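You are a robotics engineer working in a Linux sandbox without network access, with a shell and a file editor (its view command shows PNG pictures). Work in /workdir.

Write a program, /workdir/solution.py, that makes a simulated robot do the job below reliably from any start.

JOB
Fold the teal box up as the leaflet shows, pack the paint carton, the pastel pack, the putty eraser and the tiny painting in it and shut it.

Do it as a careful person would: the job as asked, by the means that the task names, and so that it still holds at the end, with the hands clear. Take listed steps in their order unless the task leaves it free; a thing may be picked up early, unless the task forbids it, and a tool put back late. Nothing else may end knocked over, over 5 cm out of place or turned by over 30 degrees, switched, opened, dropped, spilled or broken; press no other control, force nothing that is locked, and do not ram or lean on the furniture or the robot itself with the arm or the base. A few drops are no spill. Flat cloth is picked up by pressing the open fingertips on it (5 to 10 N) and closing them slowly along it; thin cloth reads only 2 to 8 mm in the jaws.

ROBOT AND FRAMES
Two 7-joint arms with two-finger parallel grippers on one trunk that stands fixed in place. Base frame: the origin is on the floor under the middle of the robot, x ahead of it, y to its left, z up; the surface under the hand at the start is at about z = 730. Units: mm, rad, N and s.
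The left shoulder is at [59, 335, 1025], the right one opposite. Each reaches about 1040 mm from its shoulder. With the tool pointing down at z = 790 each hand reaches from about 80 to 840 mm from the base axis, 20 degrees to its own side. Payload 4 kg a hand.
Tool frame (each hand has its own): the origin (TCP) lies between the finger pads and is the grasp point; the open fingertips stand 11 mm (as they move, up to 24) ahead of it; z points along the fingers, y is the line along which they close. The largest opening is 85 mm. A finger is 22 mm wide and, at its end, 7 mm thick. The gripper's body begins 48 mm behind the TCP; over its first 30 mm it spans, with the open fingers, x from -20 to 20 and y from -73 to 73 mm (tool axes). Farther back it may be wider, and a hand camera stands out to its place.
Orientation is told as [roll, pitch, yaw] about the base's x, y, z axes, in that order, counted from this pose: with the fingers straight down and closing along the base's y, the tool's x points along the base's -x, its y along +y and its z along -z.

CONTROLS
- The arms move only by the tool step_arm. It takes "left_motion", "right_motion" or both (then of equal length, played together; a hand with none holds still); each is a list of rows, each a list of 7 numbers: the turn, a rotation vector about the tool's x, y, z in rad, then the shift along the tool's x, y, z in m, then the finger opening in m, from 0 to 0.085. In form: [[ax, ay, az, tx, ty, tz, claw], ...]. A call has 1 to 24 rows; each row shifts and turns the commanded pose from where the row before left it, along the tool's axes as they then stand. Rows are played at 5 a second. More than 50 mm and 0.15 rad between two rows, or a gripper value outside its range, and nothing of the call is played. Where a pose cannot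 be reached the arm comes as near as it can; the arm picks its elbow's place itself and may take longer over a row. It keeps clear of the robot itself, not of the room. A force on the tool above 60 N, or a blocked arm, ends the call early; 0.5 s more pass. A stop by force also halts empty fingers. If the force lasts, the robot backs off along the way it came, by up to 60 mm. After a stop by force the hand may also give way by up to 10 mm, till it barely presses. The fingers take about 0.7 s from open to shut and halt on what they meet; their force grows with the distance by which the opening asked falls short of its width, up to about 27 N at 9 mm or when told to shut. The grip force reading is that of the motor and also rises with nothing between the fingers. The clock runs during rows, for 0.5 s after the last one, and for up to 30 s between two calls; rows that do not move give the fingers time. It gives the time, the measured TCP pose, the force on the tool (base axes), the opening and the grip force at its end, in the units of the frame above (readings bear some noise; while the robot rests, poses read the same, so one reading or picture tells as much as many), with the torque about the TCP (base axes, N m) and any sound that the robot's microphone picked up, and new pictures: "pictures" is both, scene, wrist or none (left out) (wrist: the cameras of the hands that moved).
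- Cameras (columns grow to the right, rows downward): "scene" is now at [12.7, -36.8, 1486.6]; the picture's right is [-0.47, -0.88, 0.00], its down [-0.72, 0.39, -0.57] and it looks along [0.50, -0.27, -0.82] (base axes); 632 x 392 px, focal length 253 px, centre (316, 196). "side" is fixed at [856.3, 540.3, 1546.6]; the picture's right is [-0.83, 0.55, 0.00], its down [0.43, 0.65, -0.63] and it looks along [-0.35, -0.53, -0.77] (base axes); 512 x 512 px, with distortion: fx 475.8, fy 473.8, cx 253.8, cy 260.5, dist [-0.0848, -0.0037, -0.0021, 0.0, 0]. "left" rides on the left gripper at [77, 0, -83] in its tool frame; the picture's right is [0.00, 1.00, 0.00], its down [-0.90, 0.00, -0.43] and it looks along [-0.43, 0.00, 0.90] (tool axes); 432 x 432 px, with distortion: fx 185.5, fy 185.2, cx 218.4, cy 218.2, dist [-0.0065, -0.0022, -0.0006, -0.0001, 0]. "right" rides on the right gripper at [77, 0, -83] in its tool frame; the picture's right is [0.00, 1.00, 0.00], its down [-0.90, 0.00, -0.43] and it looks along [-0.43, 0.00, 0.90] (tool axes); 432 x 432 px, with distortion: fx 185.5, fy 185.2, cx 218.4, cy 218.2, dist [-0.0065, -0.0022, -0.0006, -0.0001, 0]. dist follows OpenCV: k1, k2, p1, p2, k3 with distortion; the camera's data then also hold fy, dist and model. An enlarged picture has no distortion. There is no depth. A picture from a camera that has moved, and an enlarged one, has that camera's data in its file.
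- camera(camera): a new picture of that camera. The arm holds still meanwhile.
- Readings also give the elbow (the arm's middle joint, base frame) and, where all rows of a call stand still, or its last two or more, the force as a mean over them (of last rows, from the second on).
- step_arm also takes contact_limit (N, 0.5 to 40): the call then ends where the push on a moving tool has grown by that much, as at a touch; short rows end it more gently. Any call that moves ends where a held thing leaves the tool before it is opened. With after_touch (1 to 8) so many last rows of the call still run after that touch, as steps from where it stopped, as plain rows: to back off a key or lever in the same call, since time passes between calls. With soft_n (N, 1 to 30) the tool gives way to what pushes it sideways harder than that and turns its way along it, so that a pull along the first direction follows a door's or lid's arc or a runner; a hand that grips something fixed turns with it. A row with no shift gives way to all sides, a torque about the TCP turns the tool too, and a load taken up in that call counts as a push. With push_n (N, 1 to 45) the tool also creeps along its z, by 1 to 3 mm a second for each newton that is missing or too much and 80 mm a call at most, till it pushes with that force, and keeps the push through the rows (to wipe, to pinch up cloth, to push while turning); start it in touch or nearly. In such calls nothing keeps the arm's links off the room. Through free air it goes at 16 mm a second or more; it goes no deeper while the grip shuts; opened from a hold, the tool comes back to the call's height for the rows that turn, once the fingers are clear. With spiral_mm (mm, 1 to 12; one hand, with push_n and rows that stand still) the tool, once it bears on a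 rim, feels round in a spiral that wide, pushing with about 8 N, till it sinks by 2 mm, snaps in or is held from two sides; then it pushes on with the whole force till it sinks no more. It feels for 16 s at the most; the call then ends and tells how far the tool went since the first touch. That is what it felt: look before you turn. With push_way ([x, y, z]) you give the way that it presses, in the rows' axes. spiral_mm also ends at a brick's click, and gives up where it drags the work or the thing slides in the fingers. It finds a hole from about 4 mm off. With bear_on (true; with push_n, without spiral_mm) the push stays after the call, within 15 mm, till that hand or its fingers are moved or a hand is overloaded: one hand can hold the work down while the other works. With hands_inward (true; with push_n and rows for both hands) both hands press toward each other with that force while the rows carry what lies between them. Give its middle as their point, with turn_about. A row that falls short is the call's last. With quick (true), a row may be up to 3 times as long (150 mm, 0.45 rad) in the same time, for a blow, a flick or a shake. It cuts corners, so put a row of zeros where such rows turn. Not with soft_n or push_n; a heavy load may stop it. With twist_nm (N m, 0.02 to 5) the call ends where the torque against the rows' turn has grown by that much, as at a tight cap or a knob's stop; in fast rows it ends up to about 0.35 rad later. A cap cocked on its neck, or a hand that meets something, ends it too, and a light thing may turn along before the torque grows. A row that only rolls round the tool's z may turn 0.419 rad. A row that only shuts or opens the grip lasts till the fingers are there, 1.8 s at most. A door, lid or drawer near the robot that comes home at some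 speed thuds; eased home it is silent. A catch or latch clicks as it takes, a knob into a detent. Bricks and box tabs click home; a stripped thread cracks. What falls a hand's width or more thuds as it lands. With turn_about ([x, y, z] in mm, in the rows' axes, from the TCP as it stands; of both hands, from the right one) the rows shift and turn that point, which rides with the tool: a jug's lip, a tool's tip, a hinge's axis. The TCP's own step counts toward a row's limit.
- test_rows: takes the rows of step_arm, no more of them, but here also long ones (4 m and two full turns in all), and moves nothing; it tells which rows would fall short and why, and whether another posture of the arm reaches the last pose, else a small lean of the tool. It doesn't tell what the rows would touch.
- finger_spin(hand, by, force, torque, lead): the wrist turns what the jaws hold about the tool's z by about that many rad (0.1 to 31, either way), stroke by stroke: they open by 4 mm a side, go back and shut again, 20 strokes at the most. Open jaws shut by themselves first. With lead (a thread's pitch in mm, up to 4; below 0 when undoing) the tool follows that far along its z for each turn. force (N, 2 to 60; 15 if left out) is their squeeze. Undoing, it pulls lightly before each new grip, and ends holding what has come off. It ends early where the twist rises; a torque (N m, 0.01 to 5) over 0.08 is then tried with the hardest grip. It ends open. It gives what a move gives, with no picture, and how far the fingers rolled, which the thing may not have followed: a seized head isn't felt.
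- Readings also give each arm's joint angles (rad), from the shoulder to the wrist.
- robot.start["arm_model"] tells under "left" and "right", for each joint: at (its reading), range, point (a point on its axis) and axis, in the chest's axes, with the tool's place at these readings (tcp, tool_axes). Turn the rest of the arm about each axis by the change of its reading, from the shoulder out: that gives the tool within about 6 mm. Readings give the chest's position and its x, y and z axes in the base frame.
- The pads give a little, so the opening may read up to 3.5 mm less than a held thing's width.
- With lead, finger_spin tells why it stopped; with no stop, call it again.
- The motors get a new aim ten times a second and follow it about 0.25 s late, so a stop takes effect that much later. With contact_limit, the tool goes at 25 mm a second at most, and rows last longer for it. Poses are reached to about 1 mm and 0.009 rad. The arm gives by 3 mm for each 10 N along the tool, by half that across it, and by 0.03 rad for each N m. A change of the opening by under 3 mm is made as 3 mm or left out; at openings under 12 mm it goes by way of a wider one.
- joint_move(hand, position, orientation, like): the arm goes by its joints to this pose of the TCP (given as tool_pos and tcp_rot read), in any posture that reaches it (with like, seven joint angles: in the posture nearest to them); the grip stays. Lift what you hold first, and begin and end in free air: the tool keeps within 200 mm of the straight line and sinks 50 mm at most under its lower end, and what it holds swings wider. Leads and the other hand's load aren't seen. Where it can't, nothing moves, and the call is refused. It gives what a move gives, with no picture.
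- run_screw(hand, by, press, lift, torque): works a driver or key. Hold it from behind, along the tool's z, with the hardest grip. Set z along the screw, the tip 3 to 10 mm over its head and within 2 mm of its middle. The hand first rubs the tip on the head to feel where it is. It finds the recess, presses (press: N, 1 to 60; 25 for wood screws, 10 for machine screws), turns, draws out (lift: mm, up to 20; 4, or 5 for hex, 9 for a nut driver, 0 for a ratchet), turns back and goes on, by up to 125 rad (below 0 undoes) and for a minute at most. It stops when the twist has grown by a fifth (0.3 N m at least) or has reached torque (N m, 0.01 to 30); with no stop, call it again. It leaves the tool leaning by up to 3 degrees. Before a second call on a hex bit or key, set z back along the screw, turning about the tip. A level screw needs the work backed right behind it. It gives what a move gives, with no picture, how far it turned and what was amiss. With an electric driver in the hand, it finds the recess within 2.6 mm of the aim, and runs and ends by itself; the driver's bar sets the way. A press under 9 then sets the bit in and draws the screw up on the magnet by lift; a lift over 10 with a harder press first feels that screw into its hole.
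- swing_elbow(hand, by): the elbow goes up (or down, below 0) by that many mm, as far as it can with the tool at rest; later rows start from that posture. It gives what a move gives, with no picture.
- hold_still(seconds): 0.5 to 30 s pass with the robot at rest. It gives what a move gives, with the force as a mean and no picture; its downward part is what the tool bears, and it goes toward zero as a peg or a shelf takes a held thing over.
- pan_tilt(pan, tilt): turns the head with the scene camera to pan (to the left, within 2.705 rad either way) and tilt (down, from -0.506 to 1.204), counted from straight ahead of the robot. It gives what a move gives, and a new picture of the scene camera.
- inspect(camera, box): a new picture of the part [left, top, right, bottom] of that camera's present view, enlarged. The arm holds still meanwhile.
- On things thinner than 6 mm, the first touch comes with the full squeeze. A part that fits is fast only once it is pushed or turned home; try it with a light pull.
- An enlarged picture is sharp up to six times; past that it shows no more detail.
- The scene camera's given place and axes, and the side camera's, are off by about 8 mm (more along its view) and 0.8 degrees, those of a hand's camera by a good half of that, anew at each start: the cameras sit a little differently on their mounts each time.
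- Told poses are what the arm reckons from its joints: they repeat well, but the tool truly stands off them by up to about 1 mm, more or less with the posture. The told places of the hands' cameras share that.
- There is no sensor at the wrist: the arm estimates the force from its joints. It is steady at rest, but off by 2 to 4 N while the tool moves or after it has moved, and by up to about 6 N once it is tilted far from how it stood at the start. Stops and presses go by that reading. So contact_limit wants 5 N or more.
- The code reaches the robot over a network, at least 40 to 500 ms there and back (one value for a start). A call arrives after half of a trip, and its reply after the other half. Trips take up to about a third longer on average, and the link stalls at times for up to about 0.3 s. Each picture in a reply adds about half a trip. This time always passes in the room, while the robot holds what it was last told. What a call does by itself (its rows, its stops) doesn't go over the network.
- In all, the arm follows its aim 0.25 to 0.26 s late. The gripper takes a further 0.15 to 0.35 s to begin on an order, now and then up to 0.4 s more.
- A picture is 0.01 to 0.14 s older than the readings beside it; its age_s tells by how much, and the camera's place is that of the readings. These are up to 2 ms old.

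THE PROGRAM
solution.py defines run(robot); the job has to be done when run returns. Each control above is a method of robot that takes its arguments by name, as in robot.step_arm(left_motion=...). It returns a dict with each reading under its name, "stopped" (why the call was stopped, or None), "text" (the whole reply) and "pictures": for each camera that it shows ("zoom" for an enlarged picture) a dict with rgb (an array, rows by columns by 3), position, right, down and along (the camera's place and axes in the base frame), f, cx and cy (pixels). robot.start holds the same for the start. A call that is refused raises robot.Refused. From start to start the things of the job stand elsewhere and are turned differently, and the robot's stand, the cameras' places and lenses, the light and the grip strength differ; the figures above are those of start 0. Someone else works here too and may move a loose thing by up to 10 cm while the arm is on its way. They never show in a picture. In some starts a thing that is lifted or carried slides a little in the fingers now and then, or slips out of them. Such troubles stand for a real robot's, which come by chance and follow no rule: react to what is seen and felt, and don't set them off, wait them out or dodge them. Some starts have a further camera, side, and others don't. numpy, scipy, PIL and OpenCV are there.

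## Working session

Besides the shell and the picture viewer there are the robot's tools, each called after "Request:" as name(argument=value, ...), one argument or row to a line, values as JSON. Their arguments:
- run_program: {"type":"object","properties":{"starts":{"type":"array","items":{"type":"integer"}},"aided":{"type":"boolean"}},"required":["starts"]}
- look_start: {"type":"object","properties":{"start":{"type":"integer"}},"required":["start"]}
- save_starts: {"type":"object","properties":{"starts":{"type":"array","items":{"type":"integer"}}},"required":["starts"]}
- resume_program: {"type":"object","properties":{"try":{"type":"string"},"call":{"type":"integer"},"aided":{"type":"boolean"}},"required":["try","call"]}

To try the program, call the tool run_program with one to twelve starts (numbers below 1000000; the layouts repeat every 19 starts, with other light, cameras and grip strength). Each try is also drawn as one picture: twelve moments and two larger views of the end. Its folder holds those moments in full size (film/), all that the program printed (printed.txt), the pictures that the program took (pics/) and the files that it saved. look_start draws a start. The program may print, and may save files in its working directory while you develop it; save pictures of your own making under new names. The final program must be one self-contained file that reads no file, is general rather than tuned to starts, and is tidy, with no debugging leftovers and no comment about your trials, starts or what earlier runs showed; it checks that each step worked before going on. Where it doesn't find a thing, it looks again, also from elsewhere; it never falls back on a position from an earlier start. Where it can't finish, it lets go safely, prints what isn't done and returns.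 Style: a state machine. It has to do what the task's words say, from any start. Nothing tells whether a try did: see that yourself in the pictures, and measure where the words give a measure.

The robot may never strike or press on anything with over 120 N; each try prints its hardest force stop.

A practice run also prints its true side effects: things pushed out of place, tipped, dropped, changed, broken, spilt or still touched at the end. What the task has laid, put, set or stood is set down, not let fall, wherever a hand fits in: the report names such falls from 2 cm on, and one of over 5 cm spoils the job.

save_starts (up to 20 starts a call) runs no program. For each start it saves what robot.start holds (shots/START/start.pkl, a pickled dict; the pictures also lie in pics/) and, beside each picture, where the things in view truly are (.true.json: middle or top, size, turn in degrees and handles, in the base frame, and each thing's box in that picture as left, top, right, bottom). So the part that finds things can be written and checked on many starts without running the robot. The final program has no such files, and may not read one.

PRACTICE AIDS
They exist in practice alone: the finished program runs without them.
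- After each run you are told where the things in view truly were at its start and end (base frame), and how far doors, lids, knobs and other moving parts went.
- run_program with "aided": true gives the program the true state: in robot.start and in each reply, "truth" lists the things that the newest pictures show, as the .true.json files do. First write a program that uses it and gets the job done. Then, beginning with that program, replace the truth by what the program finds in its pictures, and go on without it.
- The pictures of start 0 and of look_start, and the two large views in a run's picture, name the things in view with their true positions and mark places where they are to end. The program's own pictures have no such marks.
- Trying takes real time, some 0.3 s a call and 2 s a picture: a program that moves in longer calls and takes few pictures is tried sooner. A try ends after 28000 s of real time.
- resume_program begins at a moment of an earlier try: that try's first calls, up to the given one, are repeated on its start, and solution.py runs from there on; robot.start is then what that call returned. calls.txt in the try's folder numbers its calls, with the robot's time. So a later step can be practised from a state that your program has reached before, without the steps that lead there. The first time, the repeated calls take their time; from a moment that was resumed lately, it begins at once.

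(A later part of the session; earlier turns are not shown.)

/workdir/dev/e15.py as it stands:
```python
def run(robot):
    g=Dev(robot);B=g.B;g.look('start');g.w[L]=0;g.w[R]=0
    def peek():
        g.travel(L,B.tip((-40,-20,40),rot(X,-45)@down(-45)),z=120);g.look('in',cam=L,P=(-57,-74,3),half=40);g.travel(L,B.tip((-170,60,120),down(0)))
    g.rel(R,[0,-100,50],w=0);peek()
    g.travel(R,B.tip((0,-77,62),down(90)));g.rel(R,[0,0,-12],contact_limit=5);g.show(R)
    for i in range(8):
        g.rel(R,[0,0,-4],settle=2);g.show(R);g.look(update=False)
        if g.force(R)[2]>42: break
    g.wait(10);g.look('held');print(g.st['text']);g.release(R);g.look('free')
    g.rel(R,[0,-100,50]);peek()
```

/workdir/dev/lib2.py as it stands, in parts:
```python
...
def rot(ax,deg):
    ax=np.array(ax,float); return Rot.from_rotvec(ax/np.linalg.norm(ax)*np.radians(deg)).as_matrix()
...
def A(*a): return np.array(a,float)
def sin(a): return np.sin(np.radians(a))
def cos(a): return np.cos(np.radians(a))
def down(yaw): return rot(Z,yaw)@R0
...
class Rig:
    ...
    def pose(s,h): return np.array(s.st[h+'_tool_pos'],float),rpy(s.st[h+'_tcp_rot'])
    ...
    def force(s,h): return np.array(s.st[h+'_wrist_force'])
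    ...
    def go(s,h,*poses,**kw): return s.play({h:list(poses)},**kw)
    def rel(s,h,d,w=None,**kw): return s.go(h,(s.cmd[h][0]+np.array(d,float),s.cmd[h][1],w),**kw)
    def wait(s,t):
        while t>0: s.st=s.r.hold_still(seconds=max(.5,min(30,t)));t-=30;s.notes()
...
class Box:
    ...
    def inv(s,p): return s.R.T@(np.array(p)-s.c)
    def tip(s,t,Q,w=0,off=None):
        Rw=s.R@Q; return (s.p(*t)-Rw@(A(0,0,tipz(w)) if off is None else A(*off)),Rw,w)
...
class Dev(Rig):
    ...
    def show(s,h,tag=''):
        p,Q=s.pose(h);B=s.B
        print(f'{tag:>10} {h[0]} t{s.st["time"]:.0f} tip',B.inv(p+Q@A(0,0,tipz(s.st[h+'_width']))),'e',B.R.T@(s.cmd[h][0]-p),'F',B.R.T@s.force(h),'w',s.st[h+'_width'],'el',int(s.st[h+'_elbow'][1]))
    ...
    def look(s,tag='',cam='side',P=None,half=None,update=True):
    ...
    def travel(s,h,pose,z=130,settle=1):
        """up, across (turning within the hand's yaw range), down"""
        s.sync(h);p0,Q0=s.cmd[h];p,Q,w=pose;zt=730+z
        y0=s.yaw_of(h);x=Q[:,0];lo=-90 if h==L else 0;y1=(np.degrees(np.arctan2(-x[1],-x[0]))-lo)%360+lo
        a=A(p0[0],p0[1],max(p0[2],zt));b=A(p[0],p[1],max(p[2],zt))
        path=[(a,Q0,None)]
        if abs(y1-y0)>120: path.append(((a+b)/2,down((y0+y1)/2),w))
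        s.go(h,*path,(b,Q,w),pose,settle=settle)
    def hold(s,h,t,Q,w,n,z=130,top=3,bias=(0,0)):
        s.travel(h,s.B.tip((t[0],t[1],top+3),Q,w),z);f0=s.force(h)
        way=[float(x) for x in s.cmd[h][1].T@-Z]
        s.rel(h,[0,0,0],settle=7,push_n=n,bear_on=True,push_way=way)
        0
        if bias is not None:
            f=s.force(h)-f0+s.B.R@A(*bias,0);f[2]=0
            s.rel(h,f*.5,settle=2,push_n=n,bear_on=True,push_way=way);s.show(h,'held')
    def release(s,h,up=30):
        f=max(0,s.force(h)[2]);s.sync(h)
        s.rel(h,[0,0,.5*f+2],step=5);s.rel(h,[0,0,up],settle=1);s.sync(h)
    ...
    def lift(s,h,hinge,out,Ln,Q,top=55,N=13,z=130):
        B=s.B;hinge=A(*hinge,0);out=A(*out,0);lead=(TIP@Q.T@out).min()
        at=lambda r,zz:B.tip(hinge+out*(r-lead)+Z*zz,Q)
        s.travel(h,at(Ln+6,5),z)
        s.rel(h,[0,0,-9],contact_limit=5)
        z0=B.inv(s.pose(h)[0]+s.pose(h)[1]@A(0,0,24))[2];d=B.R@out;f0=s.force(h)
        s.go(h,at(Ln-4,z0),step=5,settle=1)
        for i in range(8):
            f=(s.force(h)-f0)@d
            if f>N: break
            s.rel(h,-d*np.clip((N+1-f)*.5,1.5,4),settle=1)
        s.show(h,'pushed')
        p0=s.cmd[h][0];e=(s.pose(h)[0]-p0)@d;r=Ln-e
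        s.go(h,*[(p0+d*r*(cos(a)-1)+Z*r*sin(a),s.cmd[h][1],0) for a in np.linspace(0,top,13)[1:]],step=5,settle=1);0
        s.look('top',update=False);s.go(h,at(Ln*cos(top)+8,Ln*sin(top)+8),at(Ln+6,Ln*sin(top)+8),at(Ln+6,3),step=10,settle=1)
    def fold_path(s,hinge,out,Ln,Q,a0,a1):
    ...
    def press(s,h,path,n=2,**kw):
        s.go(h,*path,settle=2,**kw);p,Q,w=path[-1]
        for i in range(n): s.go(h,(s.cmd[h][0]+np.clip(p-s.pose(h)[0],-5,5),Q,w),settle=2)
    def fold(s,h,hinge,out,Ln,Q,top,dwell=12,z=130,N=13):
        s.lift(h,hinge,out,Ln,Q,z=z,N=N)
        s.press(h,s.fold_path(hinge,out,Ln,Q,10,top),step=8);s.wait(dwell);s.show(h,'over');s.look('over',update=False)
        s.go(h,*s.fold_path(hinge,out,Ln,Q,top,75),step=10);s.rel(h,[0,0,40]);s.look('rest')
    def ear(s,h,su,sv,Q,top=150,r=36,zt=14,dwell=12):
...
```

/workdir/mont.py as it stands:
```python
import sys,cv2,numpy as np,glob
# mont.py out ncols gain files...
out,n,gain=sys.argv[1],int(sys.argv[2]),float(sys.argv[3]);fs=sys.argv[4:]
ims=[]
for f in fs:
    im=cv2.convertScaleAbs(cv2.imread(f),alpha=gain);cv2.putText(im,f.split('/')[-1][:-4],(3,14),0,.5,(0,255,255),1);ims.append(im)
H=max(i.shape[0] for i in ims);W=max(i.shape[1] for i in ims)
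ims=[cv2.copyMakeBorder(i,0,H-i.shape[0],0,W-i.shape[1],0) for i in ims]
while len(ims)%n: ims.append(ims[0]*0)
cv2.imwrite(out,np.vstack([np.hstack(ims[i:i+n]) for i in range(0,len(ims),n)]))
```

```bash
cd /workdir; sed -i 's/B.tip((-40,-20,40),rot(X,-45)@down(-45))/B.tip((-40,40,35),rot(X,-55)@down(90))/' dev/e15.py; cat dev/lib2.py dev/e15.py > solution.py
```

```text
(no output)
```

Request:
resume_program(
  try="029_start0",
  call=160,
  aided=true,
)

```text
start 0: the program ran to its end; ended at 380 s after 28 calls; force stops 0; side effects: none; picture: runs/030_start0/film.png
truly, at the start (base frame, mm): teal box middle [501.0, 105.0, 731.0], turned -13.0 degrees; paint carton middle [368.0, -324.0, 740.0], turned 117.0 degrees; teal box inside top [501.0, 107.0, 733.0], turned -13.0 degrees; pastel pack middle [537.0, -263.0, 739.0], turned 101.0 degrees; putty eraser middle [642.0, -262.0, 738.0], turned -108.0 degrees; tiny painting middle [593.0, -140.0, 738.0], turned -158.0 degrees; teal box back wall middle [524.0, 208.0, 731.0], turned to -0.0 degrees (shut 90.0, open 0.0); teal box right back ear middle [646.0, 181.0, 731.0], turned to 0.0 degrees (shut 90.0, open 0.0); teal box left back ear middle [401.0, 235.0, 731.0], turned to 0.0 degrees (shut 90.0, open 0.0); teal box lid middle [546.0, 307.0, 731.0], turned to 0.0 degrees (shut 90.0, open 0.0); teal box right side middle [624.0, 78.0, 731.0], turned to 0.0 degrees (shut 90.0, open 0.0); teal box left side middle [378.0, 132.0, 731.0], turned to 0.0 degrees (shut 90.0, open 0.0); teal box front wall middle [478.0, 2.0, 731.0], turned to -0.0 degrees (shut 90.0, open 0.0); teal box right lid wing middle [659.0, 285.0, 731.0], turned to 0.0 degrees (shut 90.0, open 0.0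); teal box left lid wing middle [434.0, 335.0, 731.0], turned to 0.0 degrees (shut 90.0, open 0.0); teal box wall top middle [472.0, -25.0, 731.0], turned to -0.0 degrees (shut 90.0, open 0.0)
truly, at the end (base frame, mm): teal box middle [477.0, 98.0, 732.0], turned 0.0 degrees; paint carton middle [368.0, -324.0, 740.0], turned 117.0 degrees; teal box inside top [477.0, 99.0, 733.0], turned 0.0 degrees; pastel pack middle [537.0, -263.0, 739.0], turned 101.0 degrees; putty eraser middle [642.0, -262.0, 738.0], turned -108.0 degrees; tiny painting middle [593.0, -140.0, 738.0], turned -158.0 degrees; teal box left back ear middle [369.0, 203.0, 755.0], turned to -13.1 degrees (shut 90.0, open 0.0); teal box wall top middle [477.0, 19.0, 780.0], turned to 88.5 degrees (shut 90.0, open 0.0); teal box left side middle [375.0, 98.0, 756.0], turned to 89.3 degrees (shut 90.0, open 0.0); teal box front wall middle [477.0, 16.0, 756.0], turned to 89.4 degrees (shut 90.0, open 0.0); teal box inner wall middle [477.0, 23.0, 756.0], turned to 90.7 degrees (shut 90.0, open 0.0); teal box left front ear middle [404.0, 20.0, 756.0], turned to 89.6 degrees (shut 90.0, open 0.0); teal box left lid wing middle [362.0, 308.0, 731.0], turned to -0.0 degrees (shut 90.0, open 0.0); teal box back wall middle [477.0, 204.0, 732.0], turned to -0.0 degrees (shut 90.0, open 0.0); teal box right side middle [579.0, 97.0, 756.0], turned to 89.3 degrees (shut 90.0, open 0.0); teal box lid middle [478.0, 304.0, 731.0], turned to 0.0 degrees (shut 90.0, open 0.0)
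truly, parts that move: teal box back wall turns from 90 (shut) to 0 (open) degrees: -0 at the start, -1 to -0 on the way, -0 at the end; teal box right back ear turns from 90 (shut) to 0 (open) degrees: 0 at the start, -8.7 to 0 on the way, -8.6 at the end; teal box left back ear turns from 90 (shut) to 0 (open) degrees: 0 at the start, -13.1 to 0 on the way, -13.1 at the end; teal box lid turns from 90 (shut) to 0 (open) degrees: 0 at the start, 0 to 0.1 on the way, 0 at the end; teal box right side turns from 90 (shut) to 0 (open) degrees: 0 at the start, 0 to 89.3 on the way, 89.3 at the end; teal box left side turns from 90 (shut) to 0 (open) degrees: 0 at the start, 0 to 89.3 on the way, 89.3 at the end; teal box front wall turns from 90 (shut) to 0 (open) degrees: -0 at the start, -0 to 90.6 on the way, 89.4 at the end; teal box right lid wing turns from 90 (shut) to 0 (open) degrees: 0 at the start, 0 to 0 on the way, 0 at the end
     start t328 box [476.2  97.4] -0.2 tilt 0 WT=79 IW=100 FW=90 RF=90 LF=90 RS=89 LS=89 LB=-13 RB=-9
        in t334 box [476.2  97.4] -0.2 tilt 0 
           r t344 tip [  0.7 -77.5  51.9] e [-0.6  0.5 -1.9] F [-1.9  0.5  5.5] w 0.0 el -7
           r t346 tip [  0.5 -76.6  51.5] e [-0.4 -0.4 -5.5] F [-3.7  0.1 11.9] w 0.0 el -7
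           t346 box [476.2  97.4] -0.2 tilt 0 FW=90
           r t348 tip [  0.6 -76.2  51.4] e [-0.5 -0.7 -9.4] F [-4.9 -1.2 17.9] w 0.0 el -7
           t348 box [476.2  97.4] -0.2 tilt 0 
           r t349 tip [  0.6 -76.2  51.2] e [ -0.5  -0.7 -13.2] F [-5.8 -1.5 24.5] w 0.0 el -7
           t349 box [476.2  97.4] -0.2 tilt 0 WT=80 IW=99
           r t351 tip [  0.8 -76.3  50.7] e [ -0.7  -0.6 -16.7] F [-7.8 -2.6 31.1] w 0.0 el -7
           t351 box [476.2  97.4] -0.2 tilt 0 WT=84 IW=95
           r t353 tip [  0.9 -76.   50.3] e [ -0.8  -0.8 -20.3] F [-9.6 -4.2 37.6] w 0.0 el -5
           t353 box [476.2  97.4] -0.2 tilt 0 WT=88 IW=93
           r t355 tip [  1.  -75.8  50.1] e [ -0.9  -1.  -24.1] F [-11.3  -5.4  44.3] w 0.0 el -5
           t355 box [476.2  97.4] -0.2 tilt 0 WT=89 IW=91
      held t366 box [477.2  98. ] -0.0 tilt 0 
time: 365.7
left_tool_pos: [306.3, 157.4, 875.8]
left_tcp_rot: [0.007, 0.001, 0.0]
left_wrist_force: [-0.1, 0.0, 0.4]
left_mean force: [-0.13, 0.01, 0.56]
left_wrist_torque: [0.05, -0.12, -0.16]
left_width: 0.0
left_gripper_force: 15.1
left_joint angles: [0.117, 0.323, -0.607, 2.197, 0.29, 0.702, 2.217]
left_elbow: [190.0, 320.9, 1425.1]
right_tool_pos: [477.8, 21.8, 804.3]
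right_tcp_rot: [-0.005, -0.008, 1.566]
right_wrist_force: [-9.5, -3.7, 43.7]
right_mean force: [-10.3, -4.49, 44.05]
right_wrist_torque: [-0.27, 0.03, -0.08]
right_width: 0.0
right_gripper_force: 17.5
right_joint angles: [1.196, 0.981, 0.953, 1.491, -0.86, 1.115, -1.642]
right_elbow: [197.0, -5.1, 1254.1]
chest position: [-0.8, -0.2, 1025.0]
chest axes: [[1.0, 0.0, 0.0009], [0.0, 1.0, 0.0001], [-0.0009, -0.0001, 1.0]]
head pan, tilt: [-0.492, 0.963]
      free t369 box [476.8  97.6] -0.2 tilt 0 WT=88 FW=89
        in t375 box [476.8  97.6] -0.2 tilt 0
```

```bash
cd /workdir; python3 mont.py pics/m.png 2 1.8 runs/030_start0/pics/*zoom.png; ls runs/030_start0/pics/*zoom.png
```

```text
runs/030_start0/pics/201_zoom.png
runs/030_start0/pics/226_zoom.png
```

View /workdir/pics/m.png

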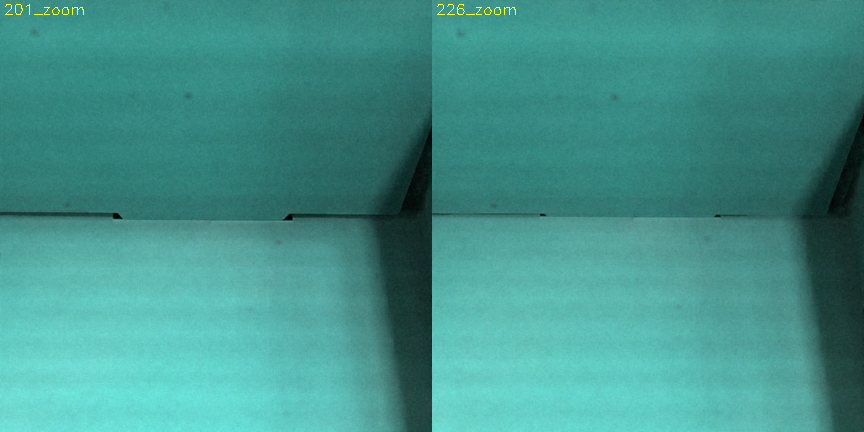

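```bash
cd /workdir
cat >> dev/lib2.py <<'EOF'
def back(g):
    B=g.B
    g.hold(L,(0,215),rot(X,-35)@down(90),85,35);g.look()
    g.ear(R,1,1,down(90),top=152);g.ear(R,-1,1,down(90),top=152)
    g.travel(R,B.tip((170,150,100),down(90)));g.release(L)
    g.hold(L,(-45,205),down(0),85,40,bias=(6,0));g.look()
    g.fold(R,(97.2,205),(1,0),39,down(90),158)
    g.release(L);g.travel(L,B.tip((-150,205,100),down(0)))
    g.hold(R,(45,205),down(180),85,40,bias=(-6,0));g.look()
    g.fold(L,(-97.2,205),(-1,0),39,down(0),158)
    g.travel(L,B.tip((0,400,100),down(0)));g.release(R)
    g.hold(R,(0,215),rot(X,25)@down(90),85,40,bias=(0,6));g.look()
    g.lift(L,(0,282.1),(0,1),40,down(0),top=90)
    g.release(R)
    g.hold(R,(0,-25),down(90),85,25);g.look()
    Q=down(0)
    g.go(L,B.tip((0,340,70),Q),B.tip((0,290,70),Q,70),settle=3)
    g.go(L,B.tip((0,290,12),Q,70),settle=1)
    g.go(L,B.tip((0,284,12),Q,40),B.tip((0,282,12),Q,15),B.tip((0,282,12),Q,0),settle=4);g.show(L);g.look('pinched',update=False)
    at=lambda F:B.tip((0,81.5+200.6*cos(F),12+200.6*sin(F)),Q)
    for Fs in([4,8,12,16],[20,25,30,35,40]):
        g.go(L,*[at(F) for F in Fs],step=12,settle=1);g.show(L);g.look('lift',update=False)
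    g.go(L,*[at(F) for F in(35,30,25,20,16)],step=12,settle=1);g.show(L)
    g.rel(L,[0,0,0],w=60,settle=3);g.rel(L,[0,0,50],settle=1);g.look('let go',update=False)
    Q=rot(X,-25)@down(0)
    g.go(L,B.tip((0,340,120),Q,0),B.tip((0,320,15),Q,0),settle=1)
    P=g.fold_path((0,81.5),(0,1),200.6,Q,10,91)
    g.go(L,*P,step=15,settle=1);g.show(L);g.wait(10);g.look('BW up',update=False)
    g.go(L,*g.fold_path((0,81.5),(0,1),200.6,Q,91,40),step=15,settle=1);g.look('rest');g.release(R)
EOF
cat > dev/e16.py <<'EOF'
def run(robot):
    g=Dev(robot);B=g.B;g.look('start')
    back(g)
EOF
cat dev/lib2.py dev/e16.py > solution.py; tail -3 runs/030_start0/calls.txt
```

```text
186 375.0 s step_arm
187 375.3 s inspect
188 380.0 s step_arm
```

Request:
resume_program(
  try="030_start0",
  call=188,
  aided=true,
)

```text
start 0: the program crashed; ended at 392 s after 6 calls; force stops 0; side effects: set box lid is still touched; picture: runs/031_start0/film.png
truly, at the start (base frame, mm): teal box middle [501.0, 105.0, 731.0], turned -13.0 degrees; paint carton middle [368.0, -324.0, 740.0], turned 117.0 degrees; teal box inside top [501.0, 107.0, 733.0], turned -13.0 degrees; pastel pack middle [537.0, -263.0, 739.0], turned 101.0 degrees; putty eraser middle [642.0, -262.0, 738.0], turned -108.0 degrees; tiny painting middle [593.0, -140.0, 738.0], turned -158.0 degrees; teal box back wall middle [524.0, 208.0, 731.0], turned to -0.0 degrees (shut 90.0, open 0.0); teal box right back ear middle [646.0, 181.0, 731.0], turned to 0.0 degrees (shut 90.0, open 0.0); teal box left back ear middle [401.0, 235.0, 731.0], turned to 0.0 degrees (shut 90.0, open 0.0); teal box lid middle [546.0, 307.0, 731.0], turned to 0.0 degrees (shut 90.0, open 0.0); teal box right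 side middle [624.0, 78.0, 731.0], turned to 0.0 degrees (shut 90.0, open 0.0); teal box left side middle [378.0, 132.0, 731.0], turned to 0.0 degrees (shut 90.0, open 0.0); teal box front wall middle [478.0, 2.0, 731.0], turned to -0.0 degrees (shut 90.0, open 0.0); teal box right lid wing middle [659.0, 285.0, 731.0], turned to 0.0 degrees (shut 90.0, open 0.0); teal box left lid wing middle [434.0, 335.0, 731.0], turned to 0.0 degrees (shut 90.0, open 0.0); teal box wall top middle [472.0, -25.0, 731.0], turned to -0.0 degrees (shut 90.0, open 0.0)
truly, at the end (base frame, mm): teal box middle [477.0, 98.0, 732.0], turned 0.0 degrees; paint carton middle [368.0, -324.0, 740.0], turned 117.0 degrees; teal box inside top [477.0, 99.0, 733.0], turned 0.0 degrees; pastel pack middle [537.0, -263.0, 739.0], turned 101.0 degrees; putty eraser middle [642.0, -262.0, 738.0], turned -108.0 degrees; tiny painting middle [593.0, -140.0, 738.0], turned -158.0 degrees; teal box lid middle [478.0, 304.0, 731.0], turned to 0.0 degrees (shut 90.0, open 0.0); teal box lid flap middle [478.0, 400.0, 731.0], turned to 0.2 degrees (shut 90.0, open 0.0); teal box right back ear middle [583.0, 202.0, 755.0], turned to -8.6 degrees (shut 90.0, open 0.0); teal box right side middle [579.0, 97.0, 756.0], turned to 89.3 degrees (shut 90.0, open 0.0); teal box left lid wing middle [362.0, 308.0, 731.0], turned to 0.1 degrees (shut 90.0, open 0.0); teal box back wall middle [477.0, 203.0, 731.0], turned to -0.1 degrees (shut 90.0, open 0.0); teal box right lid wing middle [593.0, 307.0, 731.0], turned to 0.1 degrees (shut 90.0, open 0.0); teal box left back ear middle [369.0, 203.0, 755.0], turned to -13.1 degrees (shut 90.0, open 0.0); teal box right front ear middle [549.0, 19.0, 756.0],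 turned to 89.6 degrees (shut 90.0, open 0.0); teal box wall top middle [477.0, 19.0, 780.0], turned to 88.5 degrees (shut 90.0, open 0.0)
truly, parts that move: teal box back wall turns from 90 (shut) to 0 (open) degrees: -0 at the start, -0.1 to -0 on the way, -0.1 at the end; teal box right back ear turns from 90 (shut) to 0 (open) degrees: 0 at the start, -8.7 to 0 on the way, -8.6 at the end; teal box left back ear turns from 90 (shut) to 0 (open) degrees: 0 at the start, -13.1 to 0 on the way, -13.1 at the end; teal box lid turns from 90 (shut) to 0 (open) degrees: 0 at the start, 0 to 0.1 on the way, 0 at the end; teal box right side turns from 90 (shut) to 0 (open) degrees: 0 at the start, 0 to 89.3 on the way, 89.3 at the end; teal box left side turns from 90 (shut) to 0 (open) degrees: 0 at the start, 0 to 89.3 on the way, 89.3 at the end; teal box front wall turns from 90 (shut) to 0 (open) degrees: -0 at the start, -0 to 90.6 on the way, 89.4 at the end; teal box right lid wing turns from 90 (shut) to 0 (open) degrees: 0 at the start, 0 to 0.1 on the way, 0.1 at the end
     start t380 box [476.8  97.6] -0.2 tilt 0 LB=-13 WT=88 LS=89 FW=89 IW=91 RF=90 RS=89
      held l t388 tip [ -1.1 215.1   8.8] e [0. 0. 0.] F [-2.  -1.1 34.4] w 86.1 el 540
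           t388 box [477.   97.7] 0.0 tilt 0 RB=-9
  NOTE right hand out of reach, approached as far as the arm can: row 9 (row 9: joint 4 at its end (1 is at the shoulder); short by 40.0 mm and 0.0 rad)
Traceback (most recent call last):
  File "solution.py", line 283, in run
    back(g)
    ~~~~^^^
  File "solution.py", line 255, in back
    g.ear(R,1,1,down(90),top=152);g.ear(R,-1,1,down(90),top=152)
    ~~~~~^^^^^^^^^^^^^^^^^^^^^^^^
  File "solution.py", line 180, in ear
    s.travel(h,at(-20,10),z=100)
    ~~~~~~~~^^^^^^^^^^^^^^^^^^^^
  File "solution.py", line 123, in travel
    s.go(h,*path,(b,Q,w),pose,settle=settle)
    ~~~~^^^^^^^^^^^^^^^^^^^^^^^^^^^^^^^^^^^^
  File "solution.py", line 55, in go
    def go(s,h,*poses,**kw): return s.play({h:list(poses)},**kw)
                                    ~~~~~~^^^^^^^^^^^^^^^^^^^^^^
  File "solution.py", line 47, in play
    if 'out of reach' in s.st['text']: raise RuntimeError('reach')
                                       ^^^^^^^^^^^^^^^^^^^^^^^^^^^
RuntimeError: reach
```

```bash
cd /workdir
python3 - <<'EOF'
s=open('/workdir/dev/lib2.py').read()
a=s.index("    g.hold(L,(0,215),rot(X,-35)@down(90),85,35);g.look()\n    g.ear(R,1,1")
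b=s.index("    g.lift(L,(0,282.1)")
s=s[:a]+"""    T=rot(X,25)@down(90)
    g.hold(R,(0,-30),T,85,35);g.look()
    g.ear(L,1,1,down(0),top=152);g.ear(L,-1,1,down(0),top=152)
    g.travel(L,B.tip((0,350,100),down(0)));g.release(R)
    g.hold(R,(-45,205),T,85,40,bias=(-6,0));g.look()
    g.fold(L,(97.2,205),(1,0),39,down(180),158)
    g.travel(L,B.tip((0,380,100),down(90)));g.release(R)
    g.hold(R,(45,205),T,85,40,bias=(6,0));g.look()
    g.fold(L,(-97.2,205),(-1,0),39,down(0),158)
    g.travel(L,B.tip((0,400,100),down(0)));g.release(R)
    g.hold(R,(0,215),T,85,40,bias=(0,6));g.look()
"""+s[b:]
open('/workdir/dev/lib2.py','w').write(s)
EOF
cat dev/lib2.py dev/e16.py > solution.py; grep -n "bias" dev/lib2.py | head -4
```

```text
124:    def hold(s,h,t,Q,w,n,z=130,top=3,bias=(0,0)):
129:        if bias is not None:
130:            f=s.force(h)-f0+s.B.R@A(*bias,0);f[2]=0
258:    g.hold(R,(-45,205),T,85,40,bias=(-6,0));g.look()
```

```bash
cd /workdir; sed -i 's/g.hold(R,(-45,205),T,85,40,bias=(-6,0))/g.hold(R,(-45,205),T,85,40,bias=(6,0))/; s/g.hold(R,(45,205),T,85,40,bias=(6,0))/g.hold(R,(45,205),T,85,40,bias=(-6,0))/' dev/lib2.py; cat dev/lib2.py dev/e16.py > solution.py
```

```text
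(no output)
```

Request:
resume_program(
  try="030_start0",
  call=188,
  aided=true,
)

```text
start 0: the program crashed; ended at 517 s after 53 calls; force stops 0; side effects: set box lid is still touched; set box right dust is still touched; picture: runs/032_start0/film.png
truly, at the start (base frame, mm): teal box middle [501.0, 105.0, 731.0], turned -13.0 degrees; paint carton middle [368.0, -324.0, 740.0], turned 117.0 degrees; teal box inside top [501.0, 107.0, 733.0], turned -13.0 degrees; pastel pack middle [537.0, -263.0, 739.0], turned 101.0 degrees; putty eraser middle [642.0, -262.0, 738.0], turned -108.0 degrees; tiny painting middle [593.0, -140.0, 738.0], turned -158.0 degrees; teal box back wall middle [524.0, 208.0, 731.0], turned to -0.0 degrees (shut 90.0, open 0.0); teal box right back ear middle [646.0, 181.0, 731.0], turned to 0.0 degrees (shut 90.0, open 0.0); teal box left back ear middle [401.0, 235.0, 731.0], turned to 0.0 degrees (shut 90.0, open 0.0); teal box lid middle [546.0, 307.0, 731.0], turned to 0.0 degrees (shut 90.0, open 0.0); teal box right side middle [624.0, 78.0, 731.0], turned to 0.0 degrees (shut 90.0, open 0.0); teal box left side middle [378.0, 132.0, 731.0], turned to 0.0 degrees (shut 90.0, open 0.0); teal box front wall middle [478.0, 2.0, 731.0], turned to -0.0 degrees (shut 90.0, open 0.0); teal box right lid wing middle [659.0, 285.0, 731.0], turned to 0.0 degrees (shut 90.0, open 0.0); teal box left lid wing middle [434.0, 335.0, 731.0], turned to 0.0 degrees (shut 90.0, open 0.0); teal box wall top middle [472.0, -25.0, 731.0], turned to -0.0 degrees (shut 90.0, open 0.0)
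truly, at the end (base frame, mm): teal box middle [482.0, 96.0, 732.0], turned -2.0 degrees; paint carton middle [368.0, -324.0, 740.0], turned 117.0 degrees; teal box inside top [482.0, 98.0, 733.0], turned -2.0 degrees; pastel pack middle [537.0, -263.0, 739.0], turned 101.0 degrees; putty eraser middle [642.0, -262.0, 738.0], turned -108.0 degrees; tiny painting middle [593.0, -140.0, 738.0], turned -158.0 degrees; teal box lid middle [490.0, 302.0, 731.0], turned to 0.1 degrees (shut 90.0, open 0.0); teal box right lid wing middle [569.0, 303.0, 736.0], turned to 165.8 degrees (shut 90.0, open 0.0); teal box lid flap middle [494.0, 398.0, 732.0], turned to 0.3 degrees (shut 90.0, open 0.0); teal box back wall middle [486.0, 202.0, 732.0], turned to -0.1 degrees (shut 90.0, open 0.0); teal box right back ear middle [560.0, 173.0, 756.0], turned to 87.6 degrees (shut 90.0, open 0.0); teal box left lid wing middle [375.0, 310.0, 732.0], turned to 0.5 degrees (shut 90.0, open 0.0); teal box left back ear middle [411.0, 178.0, 756.0], turned to 87.8 degrees (shut 90.0, open 0.0); teal box right side middle [584.0, 92.0, 756.0], turned to 89.1 degrees (shut 90.0, open 0.0); teal box left side middle [381.0, 100.0, 756.0], turned to 89.1 degrees (shut 90.0, open 0.0); teal box inner wall middle [480.0, 22.0, 756.0], turned to 91.0 degrees (shut 90.0, open 0.0)
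truly, parts that move: teal box back wall turns from 90 (shut) to 0 (open) degrees: -0 at the start, -0.1 to -0 on the way, -0.1 at the end; teal box right back ear turns from 90 (shut) to 0 (open) degrees: 0 at the start, -8.6 to 147 on the way, 87.6 at the end; teal box left back ear turns from 90 (shut) to 0 (open) degrees: 0 at the start, -13.1 to 147.1 on the way, 87.8 at the end; teal box lid turns from 90 (shut) to 0 (open) degrees: 0 at the start, 0 to 0.1 on the way, 0.1 at the end; teal box right side turns from 90 (shut) to 0 (open) degrees: 0 at the start, 0 to 89.3 on the way, 89.1 at the end; teal box left side turns from 90 (shut) to 0 (open) degrees: 0 at the start, 0 to 89.3 on the way, 89.1 at the end; teal box front wall turns from 90 (shut) to 0 (open) degrees: -0 at the start, -0 to 89.4 on the way, 89.4 at the end; teal box right lid wing turns from 90 (shut) to 0 (open) degrees: 0 at the start, 0 to 172 on the way, 165.8 at the end
     start t380 box [476.8  97.6] -0.2 tilt 0 LB=-13 WT=88 LS=89 FW=89 IW=91 LF=90 RS=89
      held r t387 tip [  0.7 -29.4   7.3] e [0. 0. 0.] F [-1.9  2.5 34.1] w 86.1 el -47
           t387 box [477.2  97.6] -0.2 tilt 0 RB=-9
       ear l t410 tip [72.3 58.9 14.1] e [ 1.  -0.7  1.2] F [-0.1  1.   1.3] w 0.0 el 308
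      over t410 box [477.2  97.6] -0.2 tilt 0 RB=147
      rest t415 box [477.4  97.4] -0.3 tilt 0 RB=88
       ear l t439 tip [-72.6  58.7  13.9] e [-0.  -0.4 -1.4] F [1.1 0.3 1.4] w 0.0 el 284
      over t439 box [477.4  97.4] -0.3 tilt 0 LB=147
      rest t443 box [477.4  97.4] -0.3 tilt 0 LB=88
      held r t456 tip [-44.  207.1   7.1] e [0. 0. 0.] F [-3.6  1.1 37.2] w 86.1 el 32
           t456 box [476.3  95.9] -0.5 tilt 0 
    pushed l t470 tip [147.  205.8   2.3] e [-7.7 -0.8 -2.3] F [11.6  2.9  0.3] w 0.0 el 307
       top t473 box [476.3  95.9] -0.5 tilt 0 RW=7
      over l t497 tip [ 84.2 204.7  12. ] e [-2.7  0.4 -2.6] F [2.9 0.9 4.8] w 0.0 el 308
      over t497 box [476.3  95.9] -0.5 tilt 0 RW=158
      rest t502 box [476.3  96.1] -0.5 tilt 0 RW=95
Traceback (most recent call last):
  File "solution.py", line 284, in run
    back(g)
    ~~~~^^^
  File "solution.py", line 261, in back
    g.hold(R,(45,205),T,85,40,bias=(-6,0));g.look()
    ~~~~~~^^^^^^^^^^^^^^^^^^^^^^^^^^^^^^^^
  File "solution.py", line 131, in hold
    s.rel(h,f*.5,settle=2,push_n=n,bear_on=True,push_way=way);s.show(h,'held')
    ~~~~~^^^^^^^^^^^^^^^^^^^^^^^^^^^^^^^^^^^^^^^^^^^^^^^^^^^^
  File "solution.py", line 56, in rel
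    def rel(s,h,d,w=None,**kw): return s.go(h,(s.cmd[h][0]+np.array(d,float),s.cmd[h][1],w),**kw)
                                       ~~~~^^^^^^^^^^^^^^^^^^^^^^^^^^^^^^^^^^^^^^^^^^^^^^^^^^^^^^
  File "solution.py", line 55, in go
    def go(s,h,*poses,**kw): return s.play({h:list(poses)},**kw)
                                    ~~~~~~^^^^^^^^^^^^^^^^^^^^^^
  File "solution.py", line 52, in play
    elif 'as much as was asked' not in s.st['stopped']: raise RuntimeError(s.st['stopped'])
                                                        ^^^^^^^^^^^^^^^^^^^^^^^^^^^^^^^^^^^
RuntimeError: stopped in row 3 (right hand): the arm was blocked; the commanded pose is now the measured one
```

```bash
cd /workdir; python3 - <<'EOF'
s=open('/workdir/dev/lib2.py').read()
s=s.replace("g.hold(R,(45,205),T,85,40,bias=(-6,0))","g.hold(R,(30,205),T,70,40,bias=(-6,0))")
s=s.replace("""            f=(s.force(h)-f0)@d
            if f>N: break
            s.rel(h,-d*np.clip((N+1-f)*.5,1.5,4),settle=1)
        s.show(h,'pushed')""","""            f=(s.force(h)-f0)@d;up=max(0,B.inv(s.pose(h)[0]+s.pose(h)[1]@A(0,0,24))[2]-z0)
            if f>N and up<.7: break
            s.rel(h,-d*np.clip((N+1-f)*.5,0,4)-Z*up,settle=1)
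        s.show(h,'pushed');print('z0',z0)""")
open('/workdir/dev/lib2.py','w').write(s)
EOF
cat dev/lib2.py dev/e16.py > solution.py
```

```text
(no output)
```

Request:
resume_program(
  try="030_start0",
  call=188,
  aided=true,
)

```text
start 0: the program ran to its end; ended at 645 s after 115 calls; force stops 0; side effects: none; picture: runs/033_start0/film.png
truly, at the start (base frame, mm): teal box middle [501.0, 105.0, 731.0], turned -13.0 degrees; paint carton middle [368.0, -324.0, 740.0], turned 117.0 degrees; teal box inside top [501.0, 107.0, 733.0], turned -13.0 degrees; pastel pack middle [537.0, -263.0, 739.0], turned 101.0 degrees; putty eraser middle [642.0, -262.0, 738.0], turned -108.0 degrees; tiny painting middle [593.0, -140.0, 738.0], turned -158.0 degrees; teal box back wall middle [524.0, 208.0, 731.0], turned to -0.0 degrees (shut 90.0, open 0.0); teal box right back ear middle [646.0, 181.0, 731.0], turned to 0.0 degrees (shut 90.0, open 0.0); teal box left back ear middle [401.0, 235.0, 731.0], turned to 0.0 degrees (shut 90.0, open 0.0); teal box lid middle [546.0, 307.0, 731.0], turned to 0.0 degrees (shut 90.0, open 0.0); teal box right side middle [624.0, 78.0, 731.0], turned to 0.0 degrees (shut 90.0, open 0.0); teal box left side middle [378.0, 132.0, 731.0], turned to 0.0 degrees (shut 90.0, open 0.0); teal box front wall middle [478.0, 2.0, 731.0], turned to -0.0 degrees (shut 90.0, open 0.0); teal box right lid wing middle [659.0, 285.0, 731.0], turned to 0.0 degrees (shut 90.0, open 0.0); teal box left lid wing middle [434.0, 335.0, 731.0], turned to 0.0 degrees (shut 90.0, open 0.0); teal box wall top middle [472.0, -25.0, 731.0], turned to -0.0 degrees (shut 90.0, open 0.0)
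truly, at the end (base frame, mm): teal box middle [474.0, 86.0, 731.0], turned 0.0 degrees; paint carton middle [368.0, -324.0, 740.0], turned 117.0 degrees; teal box inside top [474.0, 88.0, 733.0], turned 0.0 degrees; pastel pack middle [537.0, -263.0, 739.0], turned 101.0 degrees; putty eraser middle [642.0, -262.0, 738.0], turned -108.0 degrees; tiny painting middle [593.0, -140.0, 738.0], turned -158.0 degrees; teal box lid flap middle [473.0, 319.0, 876.0], turned to 49.2 degrees (shut 90.0, open 0.0); teal box inner wall middle [474.0, 12.0, 756.0], turned to 91.2 degrees (shut 90.0, open 0.0); teal box wall top middle [474.0, 8.0, 780.0], turned to 87.9 degrees (shut 90.0, open 0.0); teal box front wall middle [475.0, 4.0, 756.0], turned to 89.4 degrees (shut 90.0, open 0.0); teal box left front ear middle [402.0, 7.0, 756.0], turned to 89.6 degrees (shut 90.0, open 0.0); teal box lid middle [473.0, 267.0, 803.0], turned to 24.9 degrees (shut 90.0, open 0.0); teal box right side middle [576.0, 87.0, 756.0], turned to 89.1 degrees (shut 90.0, open 0.0); teal box left side middle [372.0, 86.0, 756.0], turned to 89.1 degrees (shut 90.0, open 0.0); teal box right back ear middle [549.0, 166.0, 756.0], turned to 87.4 degrees (shut 90.0, open 0.0); teal box left back ear middle [399.0, 166.0, 756.0], turned to 86.3 degrees (shut 90.0, open 0.0)
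truly, parts that move: teal box back wall turns from 90 (shut) to 0 (open) degrees: -0 at the start, -0.2 to 50.9 on the way, 20.2 at the end; teal box right back ear turns from 90 (shut) to 0 (open) degrees: 0 at the start, -8.6 to 147 on the way, 87.4 at the end; teal box left back ear turns from 90 (shut) to 0 (open) degrees: 0 at the start, -13.1 to 147.4 on the way, 86.3 at the end; teal box lid turns from 90 (shut) to 0 (open) degrees: 0 at the start, -0.6 to 50.4 on the way, 24.9 at the end; teal box right side turns from 90 (shut) to 0 (open) degrees: 0 at the start, 0 to 89.3 on the way, 89.1 at the end; teal box left side turns from 90 (shut) to 0 (open) degrees: 0 at the start, 0 to 89.3 on the way, 89.1 at the end; teal box front wall turns from 90 (shut) to 0 (open) degrees: -0 at the start, -0 to 89.4 on the way, 89.4 at the end; teal box right lid wing turns from 90 (shut) to 0 (open) degrees: 0 at the start, 0 to 158.9 on the way, 95.2 at the end
5 box [477.4  97.4] -0.3 tilt 0 RB=88
       ear l t438 tip [-71.9  59.3  14.3] e [ 0.5 -1.1 -0.8] F [0.8 0.5 0.4] w 0.0 el 287
      over t438 box [477.4  97.4] -0.3 tilt 0 LB=146
      rest t442 box [477.4  97.4] -0.3 tilt 0 LB=86
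      held r t455 tip [-43.2 207.2   7. ] e [0. 0. 0.] F [-3.9  0.3 36.7] w 85.5 el 32
           t455 box [476.7  97.4] -0.3 tilt 0 
    pushed l t471 tip [147.9 205.9   0. ] e [-9.  -0.8 -3.3] F [13.5  0.9  0.7] w 0.0 el 307
z0 -0.19990400012807186
       top t474 box [476.7  97.4] -0.3 tilt 0 RW=47
      over l t498 tip [ 83.7 204.7  12.1] e [-1.   1.2 -2.6] F [ 1.9 -0.4  4.7] w 0.0 el 307
      over t498 box [476.7  97.4] -0.3 tilt 0 RW=159
      rest t504 box [476.7  97.4] -0.3 tilt 0 RW=95
      held r t518 tip [ 29.4 207.5   6.5] e [0. 0. 0.] F [ 0.7  3.4 36.2] w 76.4 el 22
           t518 box [476.7  94.4] -0.3 tilt 0 
    pushed l t529 tip [-147.8  204.6   -0.1] e [ 8.2  0.4 -0.3] F [-14.   -1.9   8.5] w 0.0 el 388
z0 -0.19995200001608282
       top t532 box [476.7  94.4] -0.3 tilt 0 LW=39
      over l t556 tip [-84.2 204.5  13.2] e [ 1.1  0.  -0.7] F [-3.4  1.   3.8] w 0.0 el 426
      over t556 box [476.7  94.4] -0.3 tilt 0 LW=156
      rest t560 box [478.2  94.4] -0.2 tilt 0 LW=93
  LEFT TOOL
      held r t572 tip [  1.1 217.1   7.3] e [0. 0. 0.] F [-1.4 -5.2 39.4] w 86.1 el 25
           t572 box [475.8  90.6] 0.2 tilt 0 
    pushed l t580 tip [  0.6 327.3   0. ] e [-0.6 -8.6 -0.7] F [ 1.  12.9  0.9] w 0.0 el 536
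z0 -0.20000000000004547
       top t584 box [475.8  90.6] 0.2 tilt 0 FL=92
      held r t598 tip [  2.  -24.7   2.7] e [0. 0. 0.] F [-1.9  0.5 23.9] w 86.1 el 10
           t598 box [474.4  87.2] 0.5 tilt 0 FL=46
           l t604 tip [  1.  282.8  13.7] e [-1.  -0.8 -1.8] F [-0.8  1.2  3.4] w 2.9 el 510
   pinched t604 box [474.4  87.2] 0.5 tilt 0 FL=90
           l t607 tip [  0.8 275.   67.2] e [-0.8 -0.7 -0. ] F [ 0.4  1.1 -0.4] w 2.9 el 507
      lift t607 box [474.4  87.2] 0.5 tilt 0 BW=9 LID=9 FL=72
           l t610 tip [  0.8 235.8 141.3] e [-0.9 -0.6 -0.5] F [ 1.1  0.7 -0.6] w 2.9 el 480
      lift t610 box [474.4  87.2] 0.5 tilt 0 BW=30 LID=13 FL=47
           l t614 tip [  0.9 275.3  68. ] e [-0.9 -1.  -0.8] F [2.1 0.6 2.4] w 2.9 el 507
    let go t617 box [474.4  87.2] 0.5 tilt 0 BW=8 FL=49
           l t627 tip [  0.8  88.4 184.1] e [-0.8 -0.8  0.1] F [1.  2.1 0.5] w 0.0 el 552
     BW up t637 box [474.4  87.2] 0.5 tilt 0 BW=51 LID=50
      rest t642 box [474.6  87.2] 0.5 tilt 0 BW=20 LID=26
```

```bash
cd /workdir
cat >> dev/lib2.py <<'EOF'
er=lambda a:A(cos(a),sin(a))
def lidpt(BW,LID,r): return A(81.5,1.5)+48.2*er(BW)+r*er(BW+LID)+1.5*er(BW+LID-90)
def ljaws(g,Po,Pi):
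    d=Pi-Po;w=float(np.linalg.norm(d));tau=np.degrees(np.arctan2(d[1],-d[0]));m=(Po+Pi)/2
    return g.B.tip((0,m[0],m[1]),rot(X,-tau)@down(0),w)
def raise_back(g):
    B=g.B;Q=down(0)
    def at(F,ex=3):
        t=np.interp(F,[30,62],[0,25]);h=A(81.5,1.5)+(200.6+ex*min(1,F/15))*er(F)+10.5*er(90+t)
        return B.tip((0,h[0],h[1]),rot(X,t)@Q)
    for Fs in([4,8,12,16,20,25,30],[35,40,45,50,56,62]):
        g.go(L,*[at(F) for F in Fs],step=12,settle=1);g.show(L);g.look('lift',update=False)
    g.go(L,*[at(F,0) for F in(55,50,45,40,35,30)],step=12,settle=1);g.show(L)
    g.rel(L,[0,0,0],w=60,settle=3);g.rel(L,[0,0,50],settle=1);g.look('let go',update=False)
def low_push(g,a0):
    B=g.B;Q=rot(X,-60)@down(0);c=A(-.5,.866)
    at=lambda p:B.tip((0,)+tuple(p-7*c),Q)
    g.travel(L,at(A(81.5,1.5)+235*er(a0-8)),z=200)
    g.go(L,at(A(81.5,1.5)+180*er(a0-8)),*[at(A(81.5,1.5)+180*er(a)) for a in np.arange(a0,66,8)],step=15,settle=1);g.show(L);g.look('end',update=False)
    for k in([(55,15,100),(65,15,65)],[(78,15,35),(90,15,15)]):
        g.go(L,*[at(lidpt(*x)) for x in k],step=10,settle=1);g.show(L);g.look('low',update=False)
    return at
def shut(g):
    B=g.B;T=rot(X,25)@down(90)
    g.travel(R,B.tip((0,-110,38),T),z=100);g.go(R,B.tip((0,-93,38),T),settle=1)
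    low_push(g,55);g.show(R)
    for k in([(25,25,40),(40,35,36)],[(50,45,36),(60,60,38)],[(70,75,40)]):
        g.go(L,*[ljaws(g,A(83.5,z),lidpt(90,a,r)) for a,r,z in k],step=6,turn=.06,settle=2);g.show(L);g.show(R);g.look(str(k[-1][0]),update=False)
    g.press(L,[ljaws(g,A(83.5,40),lidpt(90,70,75))],n=1);g.look('70')
    g.go(R,B.tip((0,-125,45),T),B.tip((0,-125,74),down(90)),settle=1);g.show(L);g.look('R off')
    H=A(81.5,49.6)+152.4*er(160)
    def at(FL,dz=0):
        t=H+40*er(160+FL)+1.5*er(70+FL);return B.tip((0,t[0]-11,t[1]-8+dz),down(90))
    for k in([45,55,65,75],[85,95,101]):
        g.go(R,*[at(a) for a in k],step=4,settle=2);g.show(R);g.show(L);g.look('tuck',update=False)
    for a in(74,78,82):
        g.go(L,ljaws(g,A(83.5,38),lidpt(90,a,75)),step=3,settle=2);g.show(L);g.show(R);g.look(str(a),update=False)
    g.go(R,B.tip((0,-100,60),down(90)),B.tip((0,-100,100),down(90)),B.tip((0,-55,100),down(90)),settle=1);g.look('R off')
    g.go(R,B.tip((0,-55,60),down(90)),B.tip((0,-55,48),down(90)),step=6,settle=2);g.show(R);g.wait(10);g.look('pressed')
    g.rel(L,[0,20,60]);g.look('L off');g.rel(R,[0,0,80]);g.look('R off');g.wait(20);g.look('end',P=(0,0,40),half=70)
EOF
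cat > dev/e17.py <<'EOF'
def run(robot):
    g=Dev(robot);B=g.B;g.look('start');g.w[L]=0
    raise_back(g);at=low_push(g,30);g.wait(10);g.look(update=False)
    g.go(L,at(lidpt(65,15,40)),at(A(200,90)),at(A(300,130)),step=15);g.look('rest');g.release(R)
    shut(g)
EOF
cat dev/lib2.py dev/e17.py > solution.py; awk '$2>596 && $2<608' runs/033_start0/calls.txt
```

```text
280 596.1 s step_arm
281 597.5 s step_arm
282 597.7 s camera
283 600.0 s step_arm
284 601.4 s step_arm
285 603.8 s step_arm
286 604.1 s camera
287 606.8 s step_arm
288 607.0 s camera
```

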